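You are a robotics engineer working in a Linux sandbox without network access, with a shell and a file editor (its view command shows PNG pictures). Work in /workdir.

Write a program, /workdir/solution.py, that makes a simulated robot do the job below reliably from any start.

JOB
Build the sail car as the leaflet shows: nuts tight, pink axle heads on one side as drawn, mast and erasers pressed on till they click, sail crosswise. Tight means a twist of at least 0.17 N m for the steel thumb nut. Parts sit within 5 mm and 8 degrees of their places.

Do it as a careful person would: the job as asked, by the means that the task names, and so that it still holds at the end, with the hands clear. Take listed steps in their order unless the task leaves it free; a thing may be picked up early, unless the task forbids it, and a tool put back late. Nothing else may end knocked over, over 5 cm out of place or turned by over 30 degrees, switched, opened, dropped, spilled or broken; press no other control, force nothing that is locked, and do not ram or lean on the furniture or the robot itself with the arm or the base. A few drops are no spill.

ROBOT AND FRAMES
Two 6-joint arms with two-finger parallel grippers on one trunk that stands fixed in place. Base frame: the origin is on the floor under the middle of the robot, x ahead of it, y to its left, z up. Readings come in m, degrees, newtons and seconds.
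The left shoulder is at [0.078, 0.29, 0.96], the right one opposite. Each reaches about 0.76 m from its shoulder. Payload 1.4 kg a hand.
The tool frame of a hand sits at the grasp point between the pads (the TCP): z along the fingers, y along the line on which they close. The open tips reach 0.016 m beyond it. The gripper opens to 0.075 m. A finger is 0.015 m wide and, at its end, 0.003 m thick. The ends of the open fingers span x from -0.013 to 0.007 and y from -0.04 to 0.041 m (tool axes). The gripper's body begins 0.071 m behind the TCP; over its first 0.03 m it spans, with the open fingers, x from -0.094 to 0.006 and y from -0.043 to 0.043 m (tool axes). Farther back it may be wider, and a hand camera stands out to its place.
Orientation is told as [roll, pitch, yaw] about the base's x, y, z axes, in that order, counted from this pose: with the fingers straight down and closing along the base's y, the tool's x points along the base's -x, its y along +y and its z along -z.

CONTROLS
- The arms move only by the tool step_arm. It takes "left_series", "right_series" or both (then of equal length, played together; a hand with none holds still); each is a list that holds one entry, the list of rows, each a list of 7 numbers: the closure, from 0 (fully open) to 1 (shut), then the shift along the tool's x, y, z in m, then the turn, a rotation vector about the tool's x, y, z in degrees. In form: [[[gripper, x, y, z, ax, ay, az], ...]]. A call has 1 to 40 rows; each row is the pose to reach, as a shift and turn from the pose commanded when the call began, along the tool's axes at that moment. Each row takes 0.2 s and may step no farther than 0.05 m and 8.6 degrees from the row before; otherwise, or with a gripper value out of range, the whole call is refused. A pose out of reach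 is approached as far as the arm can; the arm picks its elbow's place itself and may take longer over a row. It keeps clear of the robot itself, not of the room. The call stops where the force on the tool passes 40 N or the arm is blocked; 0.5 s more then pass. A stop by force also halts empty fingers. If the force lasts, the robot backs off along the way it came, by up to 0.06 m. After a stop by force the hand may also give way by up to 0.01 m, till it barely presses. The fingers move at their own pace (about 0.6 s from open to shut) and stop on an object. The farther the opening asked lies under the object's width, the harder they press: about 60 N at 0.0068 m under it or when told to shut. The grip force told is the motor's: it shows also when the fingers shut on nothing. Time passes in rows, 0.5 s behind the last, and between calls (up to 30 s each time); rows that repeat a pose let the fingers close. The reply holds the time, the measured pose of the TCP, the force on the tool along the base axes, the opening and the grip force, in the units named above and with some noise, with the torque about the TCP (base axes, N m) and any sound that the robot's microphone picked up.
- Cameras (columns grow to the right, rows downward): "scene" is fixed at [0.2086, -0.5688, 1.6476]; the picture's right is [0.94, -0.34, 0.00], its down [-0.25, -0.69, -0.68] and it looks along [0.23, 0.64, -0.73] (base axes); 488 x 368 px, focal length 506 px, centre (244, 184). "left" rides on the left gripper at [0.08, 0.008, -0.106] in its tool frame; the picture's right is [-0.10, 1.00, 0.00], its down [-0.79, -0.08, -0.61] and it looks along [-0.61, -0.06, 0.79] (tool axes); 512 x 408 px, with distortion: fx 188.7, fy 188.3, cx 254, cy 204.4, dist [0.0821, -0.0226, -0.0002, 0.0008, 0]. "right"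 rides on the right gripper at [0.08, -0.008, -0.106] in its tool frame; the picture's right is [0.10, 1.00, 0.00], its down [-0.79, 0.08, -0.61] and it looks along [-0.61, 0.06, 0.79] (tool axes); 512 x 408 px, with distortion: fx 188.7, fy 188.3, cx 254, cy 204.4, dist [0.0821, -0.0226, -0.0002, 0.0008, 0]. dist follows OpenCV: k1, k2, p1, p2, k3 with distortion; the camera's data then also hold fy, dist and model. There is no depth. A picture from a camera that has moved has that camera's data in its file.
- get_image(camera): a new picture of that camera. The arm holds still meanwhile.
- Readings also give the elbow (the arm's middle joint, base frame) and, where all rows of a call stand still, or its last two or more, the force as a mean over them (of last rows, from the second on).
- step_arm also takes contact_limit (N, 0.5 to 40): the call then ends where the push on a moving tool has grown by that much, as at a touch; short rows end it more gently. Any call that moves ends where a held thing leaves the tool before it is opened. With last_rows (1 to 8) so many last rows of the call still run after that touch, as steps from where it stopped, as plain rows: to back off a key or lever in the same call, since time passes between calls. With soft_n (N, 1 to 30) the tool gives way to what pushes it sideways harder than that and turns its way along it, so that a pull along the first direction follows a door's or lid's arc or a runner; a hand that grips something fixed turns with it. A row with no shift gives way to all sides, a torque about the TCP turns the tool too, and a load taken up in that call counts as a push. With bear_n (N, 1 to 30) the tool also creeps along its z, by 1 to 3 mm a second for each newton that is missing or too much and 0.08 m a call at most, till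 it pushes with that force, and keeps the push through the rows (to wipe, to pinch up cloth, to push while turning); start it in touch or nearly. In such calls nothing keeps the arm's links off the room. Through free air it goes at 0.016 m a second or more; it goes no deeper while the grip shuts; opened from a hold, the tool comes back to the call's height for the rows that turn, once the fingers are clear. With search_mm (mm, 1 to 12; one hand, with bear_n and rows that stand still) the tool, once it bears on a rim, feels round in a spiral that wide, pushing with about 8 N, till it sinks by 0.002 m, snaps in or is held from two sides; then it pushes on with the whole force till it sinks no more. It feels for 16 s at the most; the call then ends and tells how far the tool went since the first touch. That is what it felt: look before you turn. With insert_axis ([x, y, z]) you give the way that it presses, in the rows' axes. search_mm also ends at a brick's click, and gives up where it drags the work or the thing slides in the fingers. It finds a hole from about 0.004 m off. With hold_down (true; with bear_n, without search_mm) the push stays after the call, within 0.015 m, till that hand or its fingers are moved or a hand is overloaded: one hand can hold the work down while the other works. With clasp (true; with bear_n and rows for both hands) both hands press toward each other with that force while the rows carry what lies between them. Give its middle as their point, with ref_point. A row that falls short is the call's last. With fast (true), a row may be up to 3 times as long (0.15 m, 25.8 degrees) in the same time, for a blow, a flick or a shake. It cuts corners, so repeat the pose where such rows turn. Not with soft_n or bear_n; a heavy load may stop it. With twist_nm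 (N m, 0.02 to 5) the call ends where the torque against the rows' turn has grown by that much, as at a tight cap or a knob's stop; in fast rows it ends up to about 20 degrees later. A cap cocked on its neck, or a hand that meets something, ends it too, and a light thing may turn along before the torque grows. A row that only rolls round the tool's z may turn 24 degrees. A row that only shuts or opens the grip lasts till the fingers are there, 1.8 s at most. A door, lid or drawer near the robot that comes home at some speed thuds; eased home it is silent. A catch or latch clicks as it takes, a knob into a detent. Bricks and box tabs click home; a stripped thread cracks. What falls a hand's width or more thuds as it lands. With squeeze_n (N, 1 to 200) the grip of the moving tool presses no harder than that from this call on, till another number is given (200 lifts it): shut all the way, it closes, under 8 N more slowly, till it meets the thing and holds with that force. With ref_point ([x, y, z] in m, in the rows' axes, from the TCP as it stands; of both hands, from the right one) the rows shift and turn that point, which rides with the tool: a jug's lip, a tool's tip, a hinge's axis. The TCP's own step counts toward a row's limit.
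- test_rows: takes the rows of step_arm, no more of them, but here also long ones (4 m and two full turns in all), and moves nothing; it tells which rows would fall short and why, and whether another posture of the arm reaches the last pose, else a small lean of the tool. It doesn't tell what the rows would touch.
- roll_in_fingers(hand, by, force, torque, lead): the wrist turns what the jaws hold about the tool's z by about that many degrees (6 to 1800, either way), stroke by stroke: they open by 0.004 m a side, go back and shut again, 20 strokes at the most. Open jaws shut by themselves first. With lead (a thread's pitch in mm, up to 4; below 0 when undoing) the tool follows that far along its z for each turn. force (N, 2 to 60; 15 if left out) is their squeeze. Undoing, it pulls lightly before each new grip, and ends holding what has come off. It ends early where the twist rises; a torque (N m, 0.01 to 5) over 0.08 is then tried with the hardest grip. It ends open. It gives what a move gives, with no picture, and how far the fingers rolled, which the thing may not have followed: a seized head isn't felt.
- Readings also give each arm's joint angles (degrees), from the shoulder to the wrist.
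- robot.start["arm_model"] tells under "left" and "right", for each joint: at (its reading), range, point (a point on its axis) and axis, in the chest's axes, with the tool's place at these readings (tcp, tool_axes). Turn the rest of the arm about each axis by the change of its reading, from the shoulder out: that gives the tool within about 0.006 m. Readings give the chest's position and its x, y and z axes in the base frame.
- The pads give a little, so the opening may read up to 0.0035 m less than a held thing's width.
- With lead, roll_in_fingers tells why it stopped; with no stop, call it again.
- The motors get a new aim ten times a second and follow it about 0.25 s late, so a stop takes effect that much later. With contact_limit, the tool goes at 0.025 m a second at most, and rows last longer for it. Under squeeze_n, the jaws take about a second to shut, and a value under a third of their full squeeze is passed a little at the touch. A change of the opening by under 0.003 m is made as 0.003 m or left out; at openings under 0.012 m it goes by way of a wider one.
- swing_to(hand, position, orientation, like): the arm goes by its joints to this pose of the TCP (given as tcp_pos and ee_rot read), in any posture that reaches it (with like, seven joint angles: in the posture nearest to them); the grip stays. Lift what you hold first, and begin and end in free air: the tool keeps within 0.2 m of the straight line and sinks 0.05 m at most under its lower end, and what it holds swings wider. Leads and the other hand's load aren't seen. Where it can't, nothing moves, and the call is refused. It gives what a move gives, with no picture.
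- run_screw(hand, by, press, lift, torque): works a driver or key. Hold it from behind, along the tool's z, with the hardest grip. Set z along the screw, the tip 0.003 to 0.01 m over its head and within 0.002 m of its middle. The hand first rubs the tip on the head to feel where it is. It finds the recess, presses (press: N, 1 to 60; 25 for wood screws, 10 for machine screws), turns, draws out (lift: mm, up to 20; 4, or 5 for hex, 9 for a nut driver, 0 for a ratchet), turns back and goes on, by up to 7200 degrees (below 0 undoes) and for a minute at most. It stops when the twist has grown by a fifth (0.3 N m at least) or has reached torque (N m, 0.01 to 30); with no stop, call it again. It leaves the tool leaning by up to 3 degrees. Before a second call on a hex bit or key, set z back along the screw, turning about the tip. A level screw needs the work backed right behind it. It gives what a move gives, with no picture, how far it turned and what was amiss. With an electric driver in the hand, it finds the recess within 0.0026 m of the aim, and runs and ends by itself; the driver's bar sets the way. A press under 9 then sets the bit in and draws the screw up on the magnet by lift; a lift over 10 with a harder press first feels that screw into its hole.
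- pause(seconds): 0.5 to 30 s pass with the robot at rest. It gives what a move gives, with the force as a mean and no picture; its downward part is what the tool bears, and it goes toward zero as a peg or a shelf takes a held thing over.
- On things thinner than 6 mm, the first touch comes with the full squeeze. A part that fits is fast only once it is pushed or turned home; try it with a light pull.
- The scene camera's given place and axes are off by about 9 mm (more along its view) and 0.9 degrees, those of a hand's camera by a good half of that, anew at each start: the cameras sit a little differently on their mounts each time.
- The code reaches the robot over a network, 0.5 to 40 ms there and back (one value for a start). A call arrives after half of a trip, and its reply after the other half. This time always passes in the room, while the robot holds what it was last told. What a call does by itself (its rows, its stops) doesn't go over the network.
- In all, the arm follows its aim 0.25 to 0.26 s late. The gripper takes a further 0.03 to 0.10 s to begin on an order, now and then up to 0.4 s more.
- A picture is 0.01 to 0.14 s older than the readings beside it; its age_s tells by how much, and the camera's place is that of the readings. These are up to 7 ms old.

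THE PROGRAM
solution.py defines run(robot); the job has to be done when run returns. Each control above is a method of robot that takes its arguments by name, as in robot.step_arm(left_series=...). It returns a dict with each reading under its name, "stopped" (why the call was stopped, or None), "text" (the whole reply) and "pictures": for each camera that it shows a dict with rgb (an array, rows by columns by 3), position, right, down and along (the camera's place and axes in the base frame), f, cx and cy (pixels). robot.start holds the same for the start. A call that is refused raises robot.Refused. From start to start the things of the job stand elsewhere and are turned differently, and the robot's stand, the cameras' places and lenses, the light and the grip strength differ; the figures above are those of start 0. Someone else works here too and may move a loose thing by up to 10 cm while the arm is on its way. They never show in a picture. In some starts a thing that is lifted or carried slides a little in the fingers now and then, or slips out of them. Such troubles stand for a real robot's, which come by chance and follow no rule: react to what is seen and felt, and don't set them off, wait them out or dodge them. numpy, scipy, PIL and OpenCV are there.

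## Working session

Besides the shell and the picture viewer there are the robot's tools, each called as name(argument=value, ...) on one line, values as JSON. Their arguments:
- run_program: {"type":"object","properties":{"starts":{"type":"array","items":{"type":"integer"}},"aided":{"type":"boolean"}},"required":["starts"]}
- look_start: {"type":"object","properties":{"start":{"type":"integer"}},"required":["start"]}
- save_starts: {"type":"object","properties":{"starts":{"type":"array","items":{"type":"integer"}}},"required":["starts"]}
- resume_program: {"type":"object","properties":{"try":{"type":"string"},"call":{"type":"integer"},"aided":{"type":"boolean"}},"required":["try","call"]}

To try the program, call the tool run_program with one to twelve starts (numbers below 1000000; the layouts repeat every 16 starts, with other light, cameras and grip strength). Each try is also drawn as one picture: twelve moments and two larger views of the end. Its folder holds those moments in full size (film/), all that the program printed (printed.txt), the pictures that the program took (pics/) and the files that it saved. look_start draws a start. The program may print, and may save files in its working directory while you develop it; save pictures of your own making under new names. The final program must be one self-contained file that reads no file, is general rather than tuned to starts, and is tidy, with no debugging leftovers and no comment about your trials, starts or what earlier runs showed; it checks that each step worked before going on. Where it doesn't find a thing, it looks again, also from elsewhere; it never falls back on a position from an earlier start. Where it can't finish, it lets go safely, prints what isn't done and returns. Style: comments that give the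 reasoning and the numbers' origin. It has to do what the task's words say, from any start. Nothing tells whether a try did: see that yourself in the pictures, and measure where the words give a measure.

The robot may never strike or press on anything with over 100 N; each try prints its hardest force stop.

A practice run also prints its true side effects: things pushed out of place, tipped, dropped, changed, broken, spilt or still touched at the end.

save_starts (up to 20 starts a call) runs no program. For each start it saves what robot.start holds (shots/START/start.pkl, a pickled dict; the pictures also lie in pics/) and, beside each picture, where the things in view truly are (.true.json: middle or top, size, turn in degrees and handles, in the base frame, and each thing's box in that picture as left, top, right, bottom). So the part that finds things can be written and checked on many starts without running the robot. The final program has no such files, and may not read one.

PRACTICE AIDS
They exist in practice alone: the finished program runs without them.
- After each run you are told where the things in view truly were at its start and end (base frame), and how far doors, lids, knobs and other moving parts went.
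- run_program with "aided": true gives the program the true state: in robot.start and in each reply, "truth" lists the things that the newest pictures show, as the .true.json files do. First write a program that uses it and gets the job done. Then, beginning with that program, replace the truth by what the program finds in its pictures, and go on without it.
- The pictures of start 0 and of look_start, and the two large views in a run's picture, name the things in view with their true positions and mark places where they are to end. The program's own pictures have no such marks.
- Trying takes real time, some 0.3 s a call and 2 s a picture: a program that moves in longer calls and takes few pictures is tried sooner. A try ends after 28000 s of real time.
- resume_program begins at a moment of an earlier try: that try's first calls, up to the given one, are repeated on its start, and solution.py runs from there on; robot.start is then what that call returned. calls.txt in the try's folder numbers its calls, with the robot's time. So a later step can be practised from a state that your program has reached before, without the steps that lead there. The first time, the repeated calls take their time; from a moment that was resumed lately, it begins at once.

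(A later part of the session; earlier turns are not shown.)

```bash
cd /workdir && cat src/e_arm.py src/f_move.py
```

```text
# ---------------------------------------------------------------------------------------------
# An arm: where its hand truly is, and how it has to be told to get somewhere.
# ---------------------------------------------------------------------------------------------

STIFFNESS = np.array([80.0, 80, 80, 10, 10, 10])        # N m a radian that a joint trails its aim
FRICTION = np.array([0.17, 0.3, 0.17, 0.27, 0.27, 0.24])    # degrees that a moving joint trails for friction
PARKED = np.array([0.0, 0, 100, 75, 90, 0])             # folded up in front of its shoulder, clear of the kit


class Trouble(Exception):
    """Something has gone otherwise than planned."""


class NoWay(Trouble):
    """No clear way was found; nothing has moved."""


class Slip(Trouble):
    """What the pads held has slid between them, or out."""


class Flaws:
    """
    The readings miss the hand by some mm and degrees. Nearly all of that comes from the joints' zeros, their
    sag under the arm's weight, the board's place and the camera's mount. These 24 numbers are fitted to the
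    places that the camera has found for the hand. What is left over is passed on to postures near by.
    """
    PRIOR = np.r_[[2.5] * 6, 0.01, 0.2, 0.3, 0.8, 0.8, 0.5, 20, 20, 4, 0.3, 0.3, 2, 0.5, 0.5, 0.5, 0.2, 0.2, 0.2] ** 2
    NEAR, ANEW = spread(0.7, 0.7, 0.7, 0.12, 0.12, 0.12), spread(0.25, 0.25, 0.25, 0.05, 0.05, 0.05)

    def __init__(self, side, chest):
        self.side, self.chest, self.x, self.fixes = side, chest, np.zeros(24), []
        self.postures, self.weights = np.zeros((0, 6)), np.zeros((0, 6))
        self.slopes, self.inverse = np.zeros((0, 24)), np.zeros((0, 0))

    @property
    def base(self):
        """The chest's pose in the board's frame."""
        return nudge(self.x[12:18]) @ self.chest

    def weight(self, q):
        """The torques, in N m, of about a kilogram each at the elbow, the wrist and the gripper."""
        points, axes, T = chain(q, self.side)
        levers = np.array([points[2], points[3], apply(T, (-40, 0, -130))])[:, None] - points
        return -0.00981 * (np.cross(axes, levers)[..., 2] * (np.arange(6) < [[2], [3], [6]])).sum(0)

    def bent(self, q):
        return q + self.x[:6] + self.x[6:12] * self.weight(q)

    def likeness(self, q):
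        return np.exp(-0.5 * (((q - self.postures) / [15, 15, 20, 25, 25, 40]) ** 2).sum(1))

    def tip(self, q):
        return nudge(self.x[18:] + self.NEAR @ (self.likeness(q) @ self.weights))

    def pose(self, q):
        """The tool's true pose at these readings."""
        return self.base @ chain(self.bent(q), self.side)[2] @ self.tip(q)

    def joints(self, T):
        """The readings at which the tool truly has this pose."""
        q = solve_joints(inv(self.base) @ T, self.side)[0]
        for _ in range(2):
            q = q + solve_joints(inv(self.base) @ T @ inv(self.tip(q)), self.side)[0] - self.bent(q)
        return q

    def many_joints(self, T):
        """The same, roughly, for many poses; and the reach that is left to the arm as it is told."""
        q, spare = solve_joints(inv(self.base) @ T, self.side)
        typical = np.array([0.0, 40, 80, 40, 90, 0])
        q = q + typical - self.bent(typical)
        told = (UPPER + FORE) * (1 - np.cos(np.radians(np.maximum(q[..., 2] - BEND, 0)) / 2))
        return q, np.minimum(spare, told)

    def slope(self, q):
        """The tool's pose without the part passed on, and how it goes with each of the 24 numbers."""
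        bent = self.bent(q)
        flange = chain(bent, self.side)[2]
        T = self.base @ flange @ nudge(self.x[18:])
        J = block_diag(flange[:3, :3].T, flange[:3, :3].T) @ jacobian(bent, self.side)
        board = block_diag(T[:3, :3].T, T[:3, :3].T)
        board[:3, 3:] = T[:3, :3].T @ np.radians(np.cross(np.eye(3), T[:3, 3])).T
        return T, np.c_[J, J * self.weight(q), board, np.eye(6)]

    def learn(self, q, T, doubt):
        self.fixes = self.fixes[-44:] + [(q, T, doubt)]
        self.postures = np.array([fix[0] for fix in self.fixes])
        rest = np.kron([self.likeness(q) for q in self.postures], self.NEAR)
        rest += block_diag(*[fix[2] + self.ANEW for fix in self.fixes])
        for _ in range(3 if len(self.fixes) < 4 else 1):
            poses, slopes = zip(*[self.slope(q) for q in self.postures])
            self.slopes = np.vstack(slopes)
            misses = np.concatenate([offset(T, fix[1]) for T, fix in zip(poses, self.fixes)])
            self.inverse = np.linalg.inv(self.slopes * self.PRIOR @ self.slopes.T + rest)
            weights = self.inverse @ (misses + self.slopes @ self.x)
            self.x, self.weights = self.PRIOR * (weights @ self.slopes), weights.reshape(-1, 6)

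    def doubt(self, q):
        """The covariance of pose(q), in the tool's frame."""
        slope = self.slope(q)[1]
        shared = slope * self.PRIOR @ self.slopes.T + np.kron(self.likeness(q), self.NEAR)
        return slope * self.PRIOR @ slope.T + self.NEAR + self.ANEW - shared @ self.inverse @ shared.T


class Arm:
    """
    q: the joints as read. aim: as last told; only roughly known while adrift. T: the tool's true pose.
    load, hold, width: the part in the hand, its pose in the tool and its width between the pads.
    engaged: it sits on or in its mate, and can be let go.
    shunned: the postures in which the present step has gone wrong. cast: its camera's colour cast.
    """

    def __init__(self, name, start):
        self.name, self.side = name, 1 if name == 'left' else -1
        self.chest = pose(1000 * np.asarray(start['chest position']), np.array(start['chest axes']).T)
        self.flaws = Flaws(self.side, self.chest)
        self.palm, self.fingers = make_palm(self.side), [make_finger(-1), make_finger(1)]
        self.links = [make_link(FORE, 34), make_link(WRIST - 10, 36), make_link(0, 38)]
        self.hand = [self.palm] + self.fingers
        self.body, self.adrift = self.hand + self.links, False
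        self.load, self.hold, self.width, self.engaged, self.shunned = None, None, 0, False, []
        self.take(start)
        self.aim, self.droop, self.opening, self.cast = self.q, np.zeros(6), FULL_GAP, np.zeros(3)
        self.mount = inv(self.read) @ View(start['pictures'][name]).T

    def take(self, reply):
        R = Rotation.from_euler('xyz', reply[self.name + '_ee_rot'], degrees=True).as_matrix() @ DOWN
        self.read = pose(1000 * np.asarray(reply[self.name + '_tcp_pos']), R)
        self.q = solve_joints(inv(self.chest) @ self.read, self.side)[0]
        self.gap = 1000 * reply[self.name + '_finger_gap']
        self.refresh()

    def refresh(self):
        self.T = self.flaws.pose(self.q)
        self.show()

    def show(self, q=None, T=None, gap=None):
        """Puts the arm's model, with its load, in a posture (by default the present one) and returns its things."""
        if q is None:
            q, T = self.q, self.T
        points, _, flange = chain(self.flaws.bent(q), self.side)
        base = self.flaws.base
        points, T = apply(base, points), base @ flange if T is None else T
        self.palm.T = T
        for finger, outward in zip(self.fingers, (-1, 1)):
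            finger.T = T @ pose(outward * (self.gap if gap is None else gap) / 2 * Y)
        for link, a, b in zip(self.links, points[2:], points[3:]):
            link.T = along(a, b - a)
        if self.load:
            self.load.T = T @ self.hold
        return self.things

    @property
    def things(self):
        return self.body + ([self.load] if self.load else [])

    def rows(self, aims):
        """step_arm's rows for a series of joint aims."""
        origin, closure = chain(self.aim, self.side)[2], float(np.clip(1 - self.opening / FULL_GAP, 0, 1))
        steps = [offset(origin, chain(q, self.side)[2]) for q in aims]
        return [[closure, *map(float, step[:3] / 1000), *map(float, step[3:])] for step in steps]

    def paced(self, corners, pace=45.0, degrees=8.0):
        """Joint aims, a row apart, through the corners; a row goes `pace` mm or so many degrees at the most."""
        corners = np.array(corners)
        fine = np.vstack([corners[:1]] + [np.linspace(a, b, 2 + int(np.abs(b - a).max() / 3))[1:]
                                          for a, b in zip(corners, corners[1:])])
        poses = [chain(q, self.side)[2] for q in fine]
        steps = np.array([offset(A, B) for A, B in zip(poses, poses[1:])])
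        lengths = np.maximum(np.linalg.norm(steps[:, :3], axis=1) / pace, np.linalg.norm(steps[:, 3:], axis=1) / degrees)
        way = np.r_[0, np.cumsum(lengths + 1e-9)]
        # A soft arm swings, so the speed builds up and dies down over two rows.
        for n in itertools.count(1):
            speed = np.minimum(1, np.minimum(np.arange(1, n + 1), np.arange(n, 0, -1)) / 2.5)
            if speed.sum() >= way[-1]:
                at = np.cumsum(speed) / speed.sum() * way[-1]
                return list(np.array([np.interp(at, way, column) for column in fine.T]).T)

    def strain(self, q, force, at):
        """By how many degrees the joints' aims must lead, for a point `at` of the tool to push with this force."""
        J = jacobian(self.flaws.bent(q), self.side, at)[:3]
        return np.degrees(np.degrees(J.T @ (self.flaws.base[:3, :3].T @ force)) / 1000 / STIFFNESS)

    def give(self, q, way, point):
        """For one posture or many: by how many mm the tool's aim must lead for each newton of a push along `way` at the point."""
        (points, axes, tcp, _), base = skeleton(q, self.side), self.flaws.base
        torques = np.cross(axes, apply(inv(base), point) - points) @ (way @ base[:3, :3]) / 1000
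        return np.linalg.norm(np.einsum('j...,j...i,j->...i', torques, np.cross(axes, tcp - points), 1 / STIFFNESS), axis=-1)

    def unease(self, T):
        """For many tool poses: how awkward each is (infinite out of reach), and the joints."""
        q, spare = self.flaws.many_joints(T)
        margin = np.minimum(q - LOWEST, HIGHEST - q).min(-1)
        cost = (np.maximum(45 - spare, 0) / 20) ** 2 + (np.maximum(20 - margin, 0) / 10) ** 2
        cost += ((q[..., 4] - 90) / 70) ** 2 + (q[..., 5] / 150) ** 2
        for posture in self.shunned:
            cost += 3 * np.exp(-(((q - posture) / [8, 8, 12, 15, 15, 25]) ** 2).sum(-1))
        # A nearly straight arm sticks: it needs 10 mm to spare, which bends the elbow by 22 degrees.
        return np.where((spare > 10) & (margin > 4), cost, np.inf), q

    def calibrate(self, views):
        """Finds the camera's place on the hand from the outline of the open fingers."""
        points, runs = [], []
        for finger, corners in OUTLINE:
            corners = (np.array(corners) + finger * FULL_GAP / 2 * Y) * [1, self.side, 1]
            for a, b in zip(corners, corners[1:]):
                for share in np.linspace(0.08, 0.92, 4 + int(np.linalg.norm(b - a) / 2)):
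                    points.append(a + share * (b - a))
                    runs.append(unit(b - a))
        points, runs = apply(inv(self.mount), points), np.array(runs) @ self.mount[:3, :3]
        run = views[0].pixels(points + 0.1 * runs) - views[0].pixels(points)
        dark_to_light = np.tile(weigh(np.full(3, 0.9)), (len(points), 1))
        sets = [Edges(view, points, self.side * unit(run[:, ::-1] * [-1, 1]), dark_to_light, np.ones(len(points)))
                for view in views]
        doubt = spread(3.5, 3.5, 5.5, 0.35, 0.35, 0.35)     # as the task gives it: 5 mm and half a degree
        start = guess(sets, lambda shifts, turns: [v.pixels((points - shifts[:, None]) @ turns) for v in views], doubt)
        x, _, hits = settle(lambda x: [v.pixels(apply(inv(nudge(x)), points)) for v in views], sets,
                            np.linalg.inv(doubt), (4, 3, 2, 1.5), start)
        if hits.mean() > 0.6:
            self.mount = self.mount @ nudge(x)
        return hits.mean() > 0.6


# ---------------------------------------------------------------------------------------------
# Moving among the things.
# ---------------------------------------------------------------------------------------------

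class Moving:
    """The two arms, the things on the table, and the ways to move the one among the other."""

    def __init__(self, robot):
        self.robot, self.random = robot, np.random.default_rng(1)
        self.left, self.right = self.arms = Arm('left', robot.start), Arm('right', robot.start)
        self.board, self.table, self.shelf, self.chassis = make_board(), make_table(), make_shelf(), make_chassis()
        self.deck, self.mast, self.sail = make_deck(), make_mast(), make_sail()
        self.nuts = [make_nut(), make_nut()]
        self.wheels = [make_wheel(x, y) for x, y in WHEEL_STORES]
        self.axles = [make_axle(x) for x in AXLE_STORES]
        self.hubs = [make_eraser('hub eraser', WHITE, along((x, y + 18.2, 8.3), -Y)) for x, y in HUB_STORES]
        self.cap = make_eraser('mast eraser', ORANGE, None)
        self.parts = [self.deck, *self.nuts, *self.wheels, *self.axles, *self.hubs, self.mast, self.sail, self.cap]

    def other(self, arm):
        return self.right if arm is self.left else self.left

    def holder(self, part):
        return next((arm for arm in self.arms if arm.load is part), None)

    def standing(self, but=()):
        """The things whose places are known and that no hand holds."""
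        loads = [arm.load for arm in self.arms]
        things = [self.board, self.table, self.shelf, self.chassis] + [p for p in self.parts if p.known]
        self.shelf.T = self.right.flaws.base
        return [thing for thing in things if thing not in loads and thing not in but]

    def everything(self):
        return self.standing() + self.left.things + self.right.things

    def call(self, control, **arguments):
        try:
            reply = getattr(self.robot, control)(**arguments)
        except self.robot.Refused as reason:
            raise NoWay(str(reason))
        sounds = ' '.join(line for line in reply['text'].splitlines() if line.startswith('heard'))
        for arm in self.arms:
            arm.take(reply)
            if arm.engaged and arm.load in [*self.hubs, self.mast, self.cap] and ('snap' in sounds or 'click' in sounds):
                arm.load.fast = True
        return reply

    def anchor(self, arm):
        """Rows count from the pose last told, which no reading gives; swing_to tells the arm a known one."""
        arm.adrift = True
        for _ in range(2):
            aim = arm.q
            rot = Rotation.from_matrix(arm.read[:3, :3] @ DOWN).as_euler('xyz', degrees=True)
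            try:
                self.call('swing_to', hand=arm.name, position=list(arm.read[:3, 3] / 1000), orientation=list(rot))
                arm.adrift = False
                break
            except NoWay:
                # It doesn't set out from the edge of what the robot allows, so the aim is first led back by rows.
                self.call('step_arm', **{arm.name + '_series': [arm.rows(arm.paced([arm.aim, aim]))]})
            finally:
                arm.aim = aim

    def send(self, series, **options):
        """Plays each arm's joint aims, a row each."""
        limit = 3 if options.get('fast') else 1
        for arm, aims in series.items():
            series[arm] = []
            for a, b in zip([arm.aim] + aims, aims):
                step = offset(chain(a, arm.side)[2], chain(b, arm.side)[2])
                n = 1 + int(max(np.linalg.norm(step[:3]) / 48, np.linalg.norm(step[3:]) / 8.3) / limit)
                series[arm] += list(np.linspace(a, b, n + (n > 1) + 1)[1:])
        length = max(map(len, series.values()))
        for first in range(0, length, 40):
            part = {arm: (aims + aims[-1:] * length)[first:min(first + 40, length)] for arm, aims in series.items()}
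            reply = self.call('step_arm', **{arm.name + '_series': [arm.rows(aims)] for arm, aims in part.items()}, **options)
            stopped, short = reply['stopped'], re.search(r'out of reach.*?row (\d+)', reply['text'])
            for arm, aims in part.items():
                arm.aim = arm.q if stopped else ([arm.aim] + aims)[int(short[1]) - 1 if short else -1]
                if stopped or short:
                    self.anchor(arm)
            if stopped or short:
                raise (Slip if 'left the tool' in (stopped or '') else Trouble)(stopped or 'a pose was out of reach')

    def grip(self, arm, opening, squeeze=None):
        arm.opening = opening
        self.send({arm: [arm.aim]}, **({'squeeze_n': float(squeeze)} if squeeze else {}))

    def follow(self, arm, corners, pace, free=True, push=None):
        """Takes the joints through these readings. Each aim leads by the joint's friction and droop, and for the load's push."""
        leads = [FRICTION * np.clip((b - a) / 0.2, -1, 1) for a, b in zip([arm.q] + corners, corners)]
        aims = [q + lead + arm.droop for q, lead in zip(corners, leads)]
        if push is not None:
            aims = [aim + arm.strain(q, push, arm.hold[:3, 3]) for aim, q in zip(aims, corners)]
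        self.send({arm: arm.paced([arm.aim] + aims, pace, min(8, pace / 3))})
        if free:
            arm.droop = arm.droop + 0.3 * np.clip(corners[-1] - arm.q, -1, 1)

    def glide(self, arm, T, pace=14.0, free=True, push=None):
        """Moves the tool in a straight line. free: nothing is going to be touched."""
        step = offset(arm.T, T)
        n = 1 + int(np.linalg.norm(step[:3]) / 25 + np.linalg.norm(step[3:]) / 8)
        self.follow(arm, [arm.flaws.joints(between(arm.T, T, (i + 1) / n)) for i in range(n)], pace, free, push)

    def home_in(self, arm, T, at, tolerance, slack=None, tries=5):
        """
        The joints stick and slip, so a move ends a mm or two off. This corrects the aims till the tool's point
        `at` is within the tolerance of where pose T has it; along the direction `slack` it may be 2.5 times that.
        """
        care = np.eye(3) if slack is None else np.eye(3) - 0.6 * np.outer(slack, slack)
        for left in range(tries, -1, -1):
            miss, tilt = care @ (apply(T, at) - apply(arm.T, at)), turn_of(T @ inv(arm.T))
            if not left and np.linalg.norm(miss) > tolerance + 4:
                raise Trouble('something holds the %s hand up' % arm.name)
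            if not left or np.linalg.norm(miss) < tolerance and np.linalg.norm(tilt) < 1.5:
                return
            R = arm.flaws.base[:3, :3]
            J = block_diag(care @ R, 0.7 * R) @ jacobian(arm.flaws.bent(arm.q), arm.side, at)
            step = np.linalg.solve(J.T @ J + 0.5 * np.eye(6), J.T @ np.r_[miss, 0.7 * tilt])
            bound = 2.5 * FRICTION + np.abs(step)
            self.send({arm: [arm.q + arm.droop + np.clip(arm.aim + 0.9 * step - arm.q - arm.droop, -bound, bound)]})

    def room(self, arm, q, within, alone=False):
        """How far the arm with its load would be from everything else at these joint readings."""
        own = arm.show(q, None, max(arm.gap, arm.opening))
        gap = clearance(own, self.standing(), within)
        if not alone:
            # The robot may refuse to bring the arms within 35 mm of each other, so that gap counts for less.
            other = self.other(arm)
            gap = min(gap, clearance(own, other.things, within), 0.4 * clearance(arm.body, other.body, within / 0.4))
        arm.show()
        return gap

    def passable(self, arm, a, b, ends):
        """Whether the joints' straight way from a to b is clear: by 18 mm, or less near the trip's tight ends."""
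        length, share = np.abs(b - a) @ [9, 9, 8, 4.5, 4, 2.2] / 1.6 + 1e-6, 0.0      # about the mm that the hand goes
        while share < 1:
            q = a + share * (b - a)
            p = chain(q, arm.side)[2][:3, 3]
            need = min([18] + [gap + 0.12 * np.linalg.norm(p - end) for end, gap in ends])
            gap = self.room(arm, q, need + 30)
            if gap < need:
                return False
            share += max(8, gap - need / 2) / length
        return True

    def route(self, arm, start, goal):
        """The joint readings on the shortest clear way to the goal, over stops on high or, failing those, at random."""
        ends = [(chain(q, arm.side)[2][:3, 3], 0.6 * self.room(arm, q, 30) - 1.5) for q in (start, goal)]
        # Leaning the upper arm back lifts the hand; bending the elbow with it draws the hand in as well.
        lifts = [np.array([0, -back, bend, -bend / 2, 0, 0]) for back, bend in ((4, 0), (10, 0), (20, 5), (25, 25))]
        fresh = [PARKED] + [q + lift for q in (start, goal, (start + goal) / 2) for lift in lifts]
        fresh += [arm.flaws.joints(shifted(arm.flaws.pose(q), rise * Z)) for q in (start, goal) for rise in (40, 110)]
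        stops, tried = [start, goal], {}
        for scatter in (5, 10, 15, 20):
            stops += [q for q in fresh if (q > LOWEST + 2).all() and (q < HIGHEST - 2).all() and self.room(arm, q, 10) >= 10]
            lengths = 4 + np.abs(np.array(stops)[:, None] - stops) @ [1, 1, 1, 0.5, 0.5, 0.5]
            while len(tried) < 40 * scatter:
                for (i, j), clear in tried.items():
                    lengths[i, j] = lengths[j, i] = lengths[i, j] if clear else np.inf
                onward, way = dijkstra(lengths, indices=1, return_predecessors=True)[1], [0]
                if onward[0] < 0:
                    break
                while way[-1] != 1:
                    way.append(onward[way[-1]])
                for i, j in sorted(zip(way, way[1:]), key=lambda leg: lengths[leg]):
                    if (i, j) not in tried:
                        tried[i, j] = self.passable(arm, stops[i], stops[j], ends)
                    if not tried[i, j]:
                        break
                else:
                    return [stops[i] for i in way[1:]]
            fresh = [q + scatter * self.random.normal(size=6) * [0.7, 0.7, 1, 2, 2, 2] for q in (start, goal) for _ in range(25)]
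        raise NoWay('no free way for the %s hand' % arm.name)

    def travel(self, arm, goal):
        """Takes the arm round the things to a tool pose or to joint readings."""
        self.follow(arm, self.route(arm, arm.q, arm.flaws.joints(goal) if goal.ndim == 2 else goal), 45)
        if arm.adrift:
            self.anchor(arm)

    def park(self, arm):
        if np.abs(arm.q - PARKED).max() > 5 and not arm.load:
            self.travel(arm, PARKED)
```

```bash
cd /workdir && cat src/g_see.py src/h_handle.py
```

```text
# ---------------------------------------------------------------------------------------------
# Finding the board, the hands and the parts.
# ---------------------------------------------------------------------------------------------

SEEN = 0.42     # a thing counts as seen where this share of its edges is found; chance gives up to 0.35


def hues(rgb):
    tones = tone(rgb)
    return (tones - tones.mean(-1, keepdims=True)).astype(np.float32)


class Seeing(Moving):

    def shoot(self, arm):
        view = View(self.robot.get_image(camera=arm.name)['pictures'][arm.name])
        view.T, view.arm = arm.T @ arm.mount, arm
        return view

    def find_board(self, views):
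        """Lays the pictures flat on the board's level and slides the kit's plan over them. Returns its pose."""
        cell = 5.0
        floor = np.dstack(np.broadcast_arrays(np.arange(100, 900, cell)[:, None], np.arange(-700, 800, cell), BOARD_HEIGHT))
        flat = np.zeros(floor.shape, np.float32)
        for view in views:
            px = view.project(floor)
            colours = hues(view.sample(px, view.rgb).clip(0, 255)) - np.median(hues(view.rgb[::4, ::4]), axis=(0, 1))
            flat += np.clip(colours, -0.3, 0.3) * view.inside(px)[..., None]
        xs, ys = np.arange(-250, 251, cell), np.arange(-450, 451, cell)
        eye, points = 5000 * Z, np.dstack(np.broadcast_arrays(xs[:, None], ys, 0.0)).reshape(-1, 3)
        plan = hues(render(self.standing([self.shelf]), eye, unit(points - eye))[1]).reshape(len(xs), len(ys), 3)
        near = ((np.abs(xs) < 185)[:, None] & (np.abs(ys) < 390))
        plan = (plan - plan[near].mean(0)) * near[..., None]
        best = (-np.inf,)
        for yaw in range(-30, 31, 3):
            turned_plan = cv2.warpAffine(plan, cv2.getRotationMatrix2D((len(ys) // 2, len(xs) // 2), yaw, 1), plan.shape[1::-1])
            _, score, _, (j, i) = cv2.minMaxLoc(cv2.matchTemplate(flat, turned_plan, cv2.TM_CCORR))
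            best = max(best, (score, i, j, yaw))
        _, i, j, yaw = best
        return pose(floor[i + len(xs) // 2, j + len(ys) // 2], spin(2, yaw))

    def survey(self):
        """Finds the board, each camera's mount and the first true place of each hand."""
        starts = {name: View(picture) for name, picture in self.robot.start['pictures'].items()}
        evidence = list(starts.values())
        for arm in self.arms:
            self.anchor(arm)
        for arm in self.arms:
            views, calibrated = [starts[arm.name]], False
            for x, y, distance in ((-90, 70, 290), (-20, 130, 340), (-60, 0, 380), (0, 200, 300)):
                if not self.left.flaws.fixes:
                    board = self.find_board(evidence)
                    for each in self.arms:
                        each.flaws.chest = inv(board) @ each.chest
                        each.refresh()
                try:
                    self.watch(arm, [(x, arm.side * y, 0)], distance, room=50)
                except NoWay:
                    continue
                view = self.shoot(arm)
                views.append(view)
                evidence.append(copy.copy(view))
                evidence[-1].T = arm.read @ arm.mount
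                calibrated = calibrated or arm.calibrate(views)
                view.T = arm.T @ arm.mount
                if calibrated and self.study({arm: view})[arm]:
                    self.hunt_all(view)
                    self.park(arm)
                    break
            else:
                raise Trouble('the %s hand finds no kit board' % arm.name)

    def study(self, views, doubts=None, again=False):
        """
        Fits the hands' views and the things in `doubts` (thing: covariance), and the hands learn where they are.
        Tells for each arm and thing how much of it was seen; 0 if too little, and then it stays as it was.
        again: the views have just been studied. Of many guesses one often does better by chance, by up to 0.2.
        """
        loose, riders, doubts = {}, {}, doubts or {}
        for arm, view in views.items():
            loose[view] = arm.T, 2 * arm.flaws.doubt(arm.q)
            riders.update({thing: view for thing in arm.hand + [arm.load] * bool(arm.load)})
        holders = {arm.load: arm for arm in self.arms}
        for thing, doubt in doubts.items():
            loose[thing] = holders[thing].T @ pose(10 * Z) if thing in holders else pose(thing.centre), doubt
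        things = self.standing(doubts) + [t for t in doubts if t not in holders] + self.left.things + self.right.things
        marks = [self.board, self.chassis] + [p for p in self.parts if p.stored and p not in doubts]
        fit = Fit(list(views.values()), things, marks + list(doubts), loose, riders)
        shares = {thing: fit.share([thing]) for thing in doubts}
        shares.update({arm: fit.share(marks, view) for arm, view in views.items()})
        seen = {key: share * (share > max(SEEN, self.shares[key] + 0.2 if again else 0)) for key, share in shares.items()}
        for arm, view in views.items():
            if seen[arm]:
                self.balance(view, things)
        for thing in doubts:
            tint = self.tint(views.values(), things, thing)
            if not seen[thing] or tint < 0.3:
                # With too few edges, its colours may still show that it is where it was taken to be.
                rider = riders.get(thing)
                thing.T = (rider.T @ inv(fit.homes[rider]) if rider else np.eye(4)) @ fit.homes[thing]
                seen[thing] = SEEN * (not again and self.tint(views.values(), things, thing) > (0.55 if thing.fitted else 0.7))
            elif thing in holders:
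                holders[thing].hold = inv(holders[thing].palm.T) @ thing.T
        self.note(fit, views, marks, doubts, seen)
        for part in marks[2:]:
            if fit.weights([part]).sum() > 15 and fit.share([part]) < 0.25 < fit.share(marks) - 0.3:
                if self.tint(views.values(), things, part) < 0.4:
                    part.lose()
        for arm, view in views.items():
            if seen[arm]:
                arm.flaws.learn(arm.q, view.T @ inv(arm.mount), fit.doubt(view))
        for arm in self.arms:
            arm.refresh()
        self.views, self.shares = views, shares
        return seen

    def colours(self, view, things, px):
        """At these pixels: the picture's tones, the model's tones, and the number of the thing that the model shows."""
        _, colour, owner = render(things, view.T[:3, 3], view.rays(px))
        return tone(view.rgb[px[:, 1], px[:, 0]]), tone(colour), owner

    def balance(self, view, things):
        """Takes the brightness and the colour cast of the light and the camera from the board's bare top."""
        found, wanted, _ = self.colours(view, things, np.mgrid[:view.size[0]:16, :view.size[1]:16].reshape(2, -1).T)
        bare = np.abs(wanted - tone(np.array(SLATE[0]))).max(1) < 0.01
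        if bare.sum() > 30:
            view.arm.cast = np.median((found - wanted)[bare], axis=0)

    def tint(self, views, things, part):
        """
        Which share of a part's pixels is nearer to its hue than to that of what lies behind, and not darker
        than a shadow could make it. 0.5 where that tells nothing.
        """
        votes = []
        for view in views:
            px = view.project(apply(part.T, part.wire))
            px = px[view.inside(px, -200)]
            if len(px) and part.solids[0].paint is not STEEL:
                grid = np.linspace(*np.clip([px.min(0), px.max(0)], 0, view.size - 1), 30).astype(int)
                px = np.unique(np.dstack(np.meshgrid(*grid.T)).reshape(-1, 2), axis=0)
                found, wanted, owner = self.colours(view, things, px)
                behind = self.colours(view, [thing for thing in things if thing is not part], px)[1]
                steps = np.array([found - view.arm.cast - wanted, found - view.arm.cast - behind, wanted - behind])
                near, far, apart = np.linalg.norm(steps - steps.mean(2, keepdims=True), axis=2)
                votes += list(((near < far) & (steps[0].mean(1) > -0.8))[(owner == things.index(part)) & (apart > 0.12)])
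        return (sum(votes) + 3) / (len(votes) + 6)

    def note(self, *arguments):
        pass

    def look(self, arms, doubts=None):
        return self.study({arm: self.shoot(arm) for arm in arms}, doubts)

    def scan(self, arms, part, likely, possible, mates=None):
        """Looks at a part, first within the `likely` covariance, and then for a better fit within the `possible` one."""
        seen = self.look(arms, {part: likely, **(mates or {})})
        if seen[part] < 0.75:
            for arm, view in self.views.items():
                view.T = arm.T @ arm.mount
            seen[part] = self.study(self.views, {part: possible}, again=True)[part] or seen[part]
        return seen

    def watch(self, arm, points, distance, across=None, room=22, depth=14):
        """
        Takes a hand to where its camera sees the points from about that distance: from high up, or, given
        directions `across`, as squarely across them as it can. The points may lie so deep in what is to be seen.
        """
        points = np.array(points, float)
        # The fingers fill the lower half of the picture, so the points are put into the upper one.
        sights = unit([(x, y, 1) for x in (-0.45, 0, 0.45) for y in (-0.65, -0.35)])
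        turns = np.array([spin(2, yaw) @ spin(0, roll) @ spin(1, -pitch) @ DOWN for yaw in range(-150, 151, 15)
                          for pitch in range(-10, 71, 10) for roll in (-20, 0, 20)])
        poses = np.tile(np.eye(4), (len(turns), len(sights), 1, 1))
        lines = np.einsum('tij,sj->tsi', turns @ arm.mount[:3, :3], sights)
        poses[..., :3, :3] = turns[:, None]
        poses[..., :3, 3] = points.mean(0) - distance * lines - (turns @ arm.mount[:3, 3])[:, None]
        cost, q = arm.unease(poses)
        cost += np.abs(q - arm.q) @ [1, 1, 1, 0.5, 0.5, 0.5] / 100 + 2 * np.abs(sights[:, 0])
        cost += 3 * (1 + lines[..., 2]) if across is None else sum(8 * (lines @ unit(d)) ** 2 for d in across)
        cost += 30 * np.maximum(lines[..., 2] + 0.4, 0)       # looking down, it has the board in view as well
        cost[poses[..., 2, 3] < room + TIP] = np.inf
        for i in np.argsort(cost, axis=None)[:400]:
            i = np.unravel_index(i, cost.shape)
            eye = (poses[i] @ arm.mount)[:3, 3]
            if cost[i] == np.inf:
                break
            if self.room(arm, q[i], room) < room:
                continue
            far = render(self.standing() + self.other(arm).things + arm.show(q[i], poses[i]), eye, unit(points - eye))[0]
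            arm.show()
            if (far > np.linalg.norm(points - eye, axis=1) - depth).all():
                try:
                    return self.travel(arm, poses[i])
                except NoWay:
                    pass
        raise NoWay('no place from which the %s hand sees it' % arm.name)

    def floor(self, points):
        """The height of the flat top under the points on which a part could lie: the car's, the board's or the table's."""
        return np.where((np.abs(points[..., :2]) <= (80, 28)).all(-1), DECK_TOP if self.deck.fitted else CHASSIS_TOP, ground(points))

    def strays(self, view):
        """The view without the edges that the model accounts for, and the points where the others lie on a flat top."""
        things, eye = self.everything(), view.T[:3, 3]
        known = np.zeros(view.size[::-1], np.uint8)
        known[tuple(np.rint(view.project(edges_of(view, things, things, 1.5).points)).astype(int).T[::-1])] = 1
        unknown = 1 - cv2.dilate(known, cv2.getStructuringElement(cv2.MORPH_ELLIPSE, (5, 5))).reshape(-1, 1)
        rest = copy.copy(view)
        rest.known_slopes = {blur: view.slopes(blur) * unknown for blur in (1.2, 2.5)}
        steep = np.linalg.norm(rest.slopes(1.2), axis=1).reshape(known.shape)[::2, ::2] > 0.15
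        rays = view.rays(2 * np.argwhere(steep)[:, ::-1])
        far = np.minimum(render(things, eye, rays)[0], 1e4)
        points = eye + far[:, None] * rays
        return rest, points[(np.abs(points[:, 2] - self.floor(points)) < 0.5) & (far < 450)]

    def lies(self, part, view, spot):
        """Ways for the part to lie near a spot, each as (how well the picture agrees, pose, whether it is level)."""
        ways = [(spin(2, yaw) @ rest[:3, :3], None, 0) for rest in part.rests
                for yaw in ([0] if part.round and abs(rest[2, 2]) > 0.99 else range(0, 360, 15 if part.reach > 20 else 30))]
        # It may also hang from the board's edge down onto the table.
        for outward, edge in ((X, 150), (-X, 150), (Y, 350), (-Y, 350)):
            if abs(spot @ outward - edge) < 2 * part.reach:
                ways += [(turn(np.degrees(np.arcsin(-TABLE_TOP / span / part.reach)) * np.cross(Z, outward)) @ R, outward, edge)
                         for R, _, tilted in ways if not tilted and max(abs(R[2, 2]), abs(R[:, 2] @ outward)) > 0.8
                         for span in ((1.3, 0.96, 0.76) if abs(R[2, 2]) > 0.8 else (1.5,))]
        steps, found = np.linspace(-1, 1, 21) * (10 + 0.5 * part.reach), []
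        for R, outward, edge in ways:
            spots = spot + np.array([(x, y, 0) for x in steps for y in steps])
            wire = (part.wire - part.middle) @ R.T
            spots[:, 2] = (TABLE_TOP if edge else self.floor(spots)) - wire[:, 2].min()
            sunk = (self.floor(spots[:, None] + wire) - wire[:, 2]).max(1) - spots[:, 2]
            spots = spots[(sunk < 3) & (spots @ outward < edge + 0.75 * part.reach if edge else True)]
            if len(spots):
                part.T = pose(spots[np.linalg.norm(spots - spot, axis=1).argmin()] - R @ part.middle, R)
                edges = edges_of(view, [self.board, self.table, self.chassis, part] + [self.deck] * self.deck.fitted,
                                 [part], 2.5 + part.reach / 20)
                if len(edges) > 12:
                    scores = edges.agreement(view.project(edges.points - part.centre + spots[:, None]),
                                             1.2 if part.reach < 30 else 2.5)
                    found.append((scores.max(), shifted(part.T, spots[scores.argmax()] - part.centre), not edge))
        return found

    def hunt(self, view, part):
        """Looks for a part among the stray edges of a view and at its last place, and tells whether it is found."""
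        (rest, points), eye, last, found = self.strays(view), view.T[:3, 3], part.T, []
        points = points[::1 + len(points) // 1500]
        points = points + (eye - points) * part.rests[0][2, 3] / (eye[2] - points[:, 2:])
        near = np.linalg.norm(points[:, None] - points, axis=2) < part.reach
        best = 0.62, last, None       # the best of many tries has to be better than a single one
        for _ in range(8):
            if len(points) and near.sum(1).max() > 8:
                group = near[near.sum(1).argmax()].copy()
< truncated lines 255-394 >
...ork on the wheels, the axles and the hub erasers."""
    x, y = np.abs(points[..., 0]), points[..., 1]
    return (np.abs(x - AXLE_X) < 32) & (y > -150) & (y < 250)


class Plan:
    """An arm, a grasp, and the part's poses (of those that look the same) where it is taken and put."""

    def __init__(self, source, goal, s, d, g, cost):
        self.arm, self.part, self.cost = source.arm, source.part, cost
        self.like, self.places = self.part.likes[s], goal.places[:, d]
        self.grasp, self.width, self.skew = self.part.grasps[g], self.part.widths[g], source.skew

    def tool(self):
        """The tool's pose for taking the part where it is now."""
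        return turned(self.part.T @ self.grasp, self.skew * Z, self.part.centre)


class Handling(Seeing):

    def suits(self, arm, part, g):
        """Whether the part keeps clear of the hand that holds it, but for the pads."""
        if (arm.side, g) not in part.roomy:
            arm.show(PARKED, part.T @ part.grasps[g], part.widths[g] + 2)
            part.roomy[arm.side, g] = clearance([part], arm.fingers, 1) > 0 and clearance([part], [arm.palm], 6) >= 6
        return part.roomy[arm.side, g]

    def stays(self, part, poses, way=None, extra=0.0):
        return [Stay(arm, part, poses, way, extra) for arm in self.arms]

    def lying(self, part, T, reserved=()):
        """The stays of a part that lies in this pose. Only the mast's eraser is light, short and loose enough to be taken askew."""
        skews = (0, -26, 26) if part is self.cap and T is part.T else (0,)
        return [Stay(arm, part, [shifted(T, part.way_out * Z), T], None, abs(skew) / 5, reserved, skew)
                for arm in self.arms for skew in skews]

    def match(self, sources, goals, patience=120):
        """The best plan from one of the sources to one of the goals, or None. Without sources, each goal is its own."""
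        part, best, count = goals[0].part, None, 0
        pairs = [(a, b) for b in goals for a in sources or [b] if a.arm is b.arm]
        own = [part.costs.astype(float) for _ in pairs]
        while count < patience:
            totals = np.array([a.cost.min(0) + b.cost.min(0) + c for (a, b), c in zip(pairs, own)])
            n, g = np.unravel_index(totals.argmin(), totals.shape)
            if totals[n, g] + 0.3 + count / 50 >= (best.cost if best else np.inf):
                break
            (a, b), arm = pairs[n], pairs[n][0].arm
            if not self.suits(arm, part, g):
                own[n][g] = np.inf
                continue
            s, d, other = a.cost[:, g].argmin(), b.cost[:, g].argmin(), self.other(arm)
            things = self.standing([part]) + (other.show() if other.load else other.show(PARKED))
            b.check(d, g, things)
            if b.cost[d, g] < np.inf:
                a.check(s, g, things)
            cost, count = a.cost[s, g] + b.cost[d, g] + own[n][g], count + 1
            if cost < (best.cost if best else np.inf):
                best = Plan(a, b, s, d, g, cost)
        for arm in self.arms:
            arm.show()
        return best

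    def as_held(self, arm, tasks):
        """The best plan for one of the stays' tasks with the load as it lies in the hand, or None."""
        held = copy.copy(arm.load)
        held.grasps, held.widths, held.costs = inv(arm.hold)[None], np.array([arm.width]), np.zeros(1)
        held.roomy = {(arm.side, 0): True}
        return tasks and self.match(None, [Stay(arm, held, *task) for task in tasks])

    def free_places(self, part):
        """Poses in which the part could lie on the board, away from the other things and from the car's lanes."""
        points = np.vstack([apply(thing.T, thing.wire) for thing in self.standing([part, self.shelf])])
        obstacles = cKDTree(points[points[:, 2] > 1, :2])
        grid = np.array([(x, y, 0.0) for x in range(-130, 131, 10) for y in range(-330, 331, 10)])
        if part is self.sail and part.axis[2] > 0.98 and not self.holder(part):
            yield from ((-2, part.T @ pose(R=spin(2, yaw))) for yaw in range(-75, 76, 15) if yaw)
        for rest in part.rests + part.leans:
            for yaw in [0] if part.round and abs(rest[2, 2]) > 0.99 else range(0, 360, 30):
                T = pose(R=spin(2, yaw)) @ rest
                T = shifted(T, -apply(T, part.middle) * [1, 1, 0])
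                outline = (grid[:, None] + apply(T, part.wire[::1 + len(part.wire) // 30]))[..., :2]
                room = obstacles.query(outline, distance_upper_bound=35)[0].min(1)
                cost = (np.maximum(32 - room, 0) / 10) ** 2 + np.linalg.norm(grid - part.centre, axis=1) / 200
                cost += 4 * in_lanes(outline).any(1)
                cost[(room < 10) | (np.abs(outline) > (145, 345)).any((1, 2))] = np.inf
                for _ in range(3):
                    if cost.min() < np.inf:
                        yield cost.min(), shifted(T, grid[cost.argmin()])
                        cost[np.linalg.norm(grid - grid[cost.argmin()], axis=1) < 120] = np.inf

    def detour(self, part, goals, worth=np.inf, later=()):
        """
        A plan that lays the part down where it can be taken better for its goal, also with the `later` things
        there. None if no such plan costs less than `worth`.
        """
        sources, (costs, places) = self.lying(part, part.T), zip(*self.free_places(part))
        if not self.match(None, sources, 400):
            return None
        rests = np.array([outlook(self.lying(part, T)) for T in places])
        direct = (rests + outlook(goals)).min((1, 2))
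        # A place that doesn't lead to the goal may still lead to another one that does.
        onward = np.array([20 + min((costs + direct + (rests + rest).min((1, 2))).min(), 80 + 20 * self.random.random())
                           for rest in rests])
        least = costs + (rests + outlook(sources)).min((1, 2)) + np.minimum(direct, onward)
        best = worth, None
        for i in np.argsort(least)[:25]:
            if least[i] + 1 < best[0]:
                rest = self.lying(part, places[i], later)
                first = self.match(sources, rest, 40)
                second = first and self.match(rest, goals, 40)
                if first:
                    best = min(best, (costs[i] + first.cost + (second.cost if second else onward[i] + 10), first),
                               key=lambda way: way[0])
        return best[1]

    def opening_at(self, arm, T, width, part):
        """The widest opening, up to 9 mm a side more than the part needs, that doesn't crowd the fingers."""
        q, gaps = arm.flaws.joints(T), []
        openings = np.minimum(width + 2 * np.array([PLAY, 6.5, 9]), FULL_GAP)
        for opening in openings:
            arm.show(q, T, opening)
            gaps.append(clearance(arm.fingers, self.standing([part]), 4))
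        arm.show()
        return float(openings[np.array(gaps) > gaps[0] - 0.5].max())

    def take(self, plan):
        """Goes to the part, looks at it once more from close by, and grips it."""
        arm, part = plan.arm, plan.part
        part.T = part.T @ plan.like
        self.park(self.other(arm))
        arm.opening = opening = self.opening_at(arm, plan.tool(), plan.width + abs(plan.skew) / 3, part)
        self.travel(arm, backed_off(plan.tool(), 35))
        if not self.scan([arm], part, part.doubt, 9 * part.doubt if part.fitted else part.doubt + ASTRAY)[part] and not part.fast:
            part.lose()
            self.hunt_all(self.views[arm])
            raise Trouble('the %s is no longer where it was' % part.name)
        T = plan.tool()
        self.glide(arm, backed_off(T, 14))
        self.home_in(arm, backed_off(T, 14), TIP * Z, 1.5)
        part.stored = False
        for back in (0, 2.5):
            if back:
                # The pads have met something wider, such as the part's holder; so they try again a little higher.
                self.grip(arm, opening)
            self.glide(arm, backed_off(T, back + 0.5), 9)
            self.home_in(arm, backed_off(T, back), TIP * Z, 1.0, tries=3)
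            miss = offset(T, arm.T)
            with contextlib.suppress(Slip):     # as they slip off the holder onto the part
                self.grip(arm, 0, part.squeeze)
            if arm.gap - plan.width < part.excess:
                break
        if not -5 < arm.gap - plan.width < part.excess:
            self.let_go(arm, plan.width, part)
            part.sure = part.fitted
            raise Trouble('the %s is not between the pads' % part.name)
        part.squash(arm.gap / plan.width)
        # The pads centre the part and square it up; the other errors stay in the hold.
        arm.load, arm.hold, arm.width = part, inv(plan.grasp @ nudge(miss * [1, 0, 1, 0, 1, 0])), plan.width

    def carry(self, plan):
        """Takes the part to the first of the plan's places."""
        self.take(plan)
        plan.part.fitted = False
        self.glide(plan.arm, shifted(plan.arm.T, plan.part.way_out * Z), 12, free=False)
        self.travel(plan.arm, self.tool_for(plan.arm, plan.places[0]))

    def bring(self, part, goals, mates):
        """
        Carries a part to one of the goals, and looks at it and its mates there. Where no good grasp serves, or
        it has slid too far in the fingers, it is first laid down otherwise.
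        """
        for arm in self.arms:
            if arm.load not in (None, part):
                self.put_down(arm)
        for _ in range(6):
            arm = self.holder(part)
            if arm:
                plan = self.as_held(arm, [goal.task for goal in goals if goal.arm is arm])
                if not plan:
                    self.put_down(arm)
                    continue
                self.travel(arm, self.tool_for(arm, plan.places[0]))
            else:
                self.seek(part)
                plan = self.match(self.lying(part, part.T), goals)
                ideal = min((goal.cost.min(0) + part.costs).min() for goal in goals)
                # Each further grasp may fail, so a detour has to gain much.
                detour = (not plan or plan.cost > ideal + 12) and self.detour(part, goals, plan.cost - 8 if plan else np.inf)
                if detour:
                    self.go_round(detour)
                    continue
                if not plan:
                    break
                self.carry(plan)
            self.check_hold(plan.arm, mates)
            slide = offset(plan.grasp, inv(plan.arm.hold))
            if np.linalg.norm(slide[:3]) < 3.5 and np.linalg.norm(slide[3:]) < 6:
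                return plan
        raise NoWay('no way to take the %s to its place' % part.name)

    def go_round(self, plan):
        """Lays the part down at the plan's place; one that is only to be turned is turned as it stands."""
        arm, part, place = plan.arm, plan.part, plan.places[-1]
        if np.linalg.norm(place[:3, 3] - part.p) < 0.1:
            self.take(plan)
            arm.engaged, place = True, pose(part.p, place[:3, :3])
            self.glide(arm, self.tool_for(arm, place), free=False)
            self.leave(arm, place)
        else:
            self.carry(plan)
            self.check_hold(arm)
            self.lay(arm, place)

    def put_down(self, arm):
        """Lays the load down as it is held."""
        part = arm.load
        plan = self.as_held(arm, [([shifted(T, part.way_out * Z), T], None, cost) for cost, T in self.free_places(part)])
        if not plan:
            raise NoWay('no place to put the %s down' % part.name)
        self.travel(arm, self.tool_for(arm, plan.places[0]))
        self.lay(arm, plan.places[-1])

    def lay(self, arm, place):
        self.glide(arm, self.tool_for(arm, shifted(place, 4 * Z)), 9)
        self.glide(arm, self.tool_for(arm, shifted(place, -1.5 * Z)), 5, free=False)
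        self.leave(arm, place)

    def leave(self, arm, place):
        """Lets the load go on the board, and looks how it has come to lie."""
        part = arm.load
        self.let_go(arm)
        part.T, part.doubt = place, LEVEL
        if not self.look([arm], {part: TILTED + spread(2, 2, 0, 0, 0, 0)})[part]:
            part.lose()

    def check_hold(self, arm, mates=None, witness=False):
        """
        Looks how the part lies in the hand, and where the things are that it is to meet (thing: covariance).
        The hand's own camera hardly sees a slide along its view, and the fingers may shade the part;
        so where there is doubt the other hand looks too, from the side.
        """
        part, other = arm.load, self.other(arm)
        if arm.gap < arm.width - 6:
            raise Trouble('the %s has slipped out of the fingers' % part.name)
        before = arm.hold
        seen = self.scan([arm], part, SNUG, SLIPPED, mates)[part]
        slide = np.linalg.norm(offset(inv(before), inv(arm.hold))[:3])
        if witness or not seen or slide > 2.5:
            with contextlib.suppress(NoWay):
                if not other.load:
                    self.watch(other, [part.centre], 170, [part.centre - (arm.T @ arm.mount)[:3, 3]], 22, arm.width / 2 + 9)
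                self.scan(self.arms, part, 4 * SNUG + slide ** 2 * spread(1, 0, 1, 0, 0, 0), SLIPPED, mates)
            self.park(other)

    def tool_for(self, arm, place):
        return place @ inv(arm.hold)

    def relax(self, arm):
        """Takes the strain out of the soft joints, so that the hand stays where it is when it lets go."""
        if np.abs(arm.q + arm.droop - arm.aim).max() > 0.7:
            self.send({arm: arm.paced([arm.aim, arm.q + arm.droop], 15)})

    def let_go(self, arm, width=None, part=None):
        part, width = part or arm.load, width or arm.width
        self.relax(arm)
        arm.load, arm.engaged = None, False
        part.squash(1)
        self.grip(arm, self.opening_at(arm, arm.T, width, part))
        self.glide(arm, backed_off(arm.T, 35), 12)

    def recover(self, afresh):
        """After a trouble, gets both hands into free air. A load stays in the hand, unless it is to be taken afresh."""
        for arm in self.arms:
            part = arm.load
            if part and (arm.engaged or arm.gap < arm.width - 6):
                slipped = arm.gap < arm.width - 6
                self.let_go(arm)
                part.doubt = TILTED
                if slipped or not self.scan([arm], part, TILTED, ASTRAY)[part]:
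                    part.lose()
            elif part:
                self.relax(arm)
                self.scan([arm], part, SNUG, SLIPPED)
            elif self.room(arm, arm.q, 6, alone=True) < 6:
                self.relax(arm)
                if arm.opening < arm.gap:
                    self.grip(arm, min(arm.gap + 2 * PLAY, FULL_GAP))
                self.glide(arm, backed_off(arm.T, 35), 12)
        for arm in self.arms:
            self.park(arm)
        for arm in self.arms:
            if arm.load and afresh:
                self.put_down(arm)
                self.park(arm)
```

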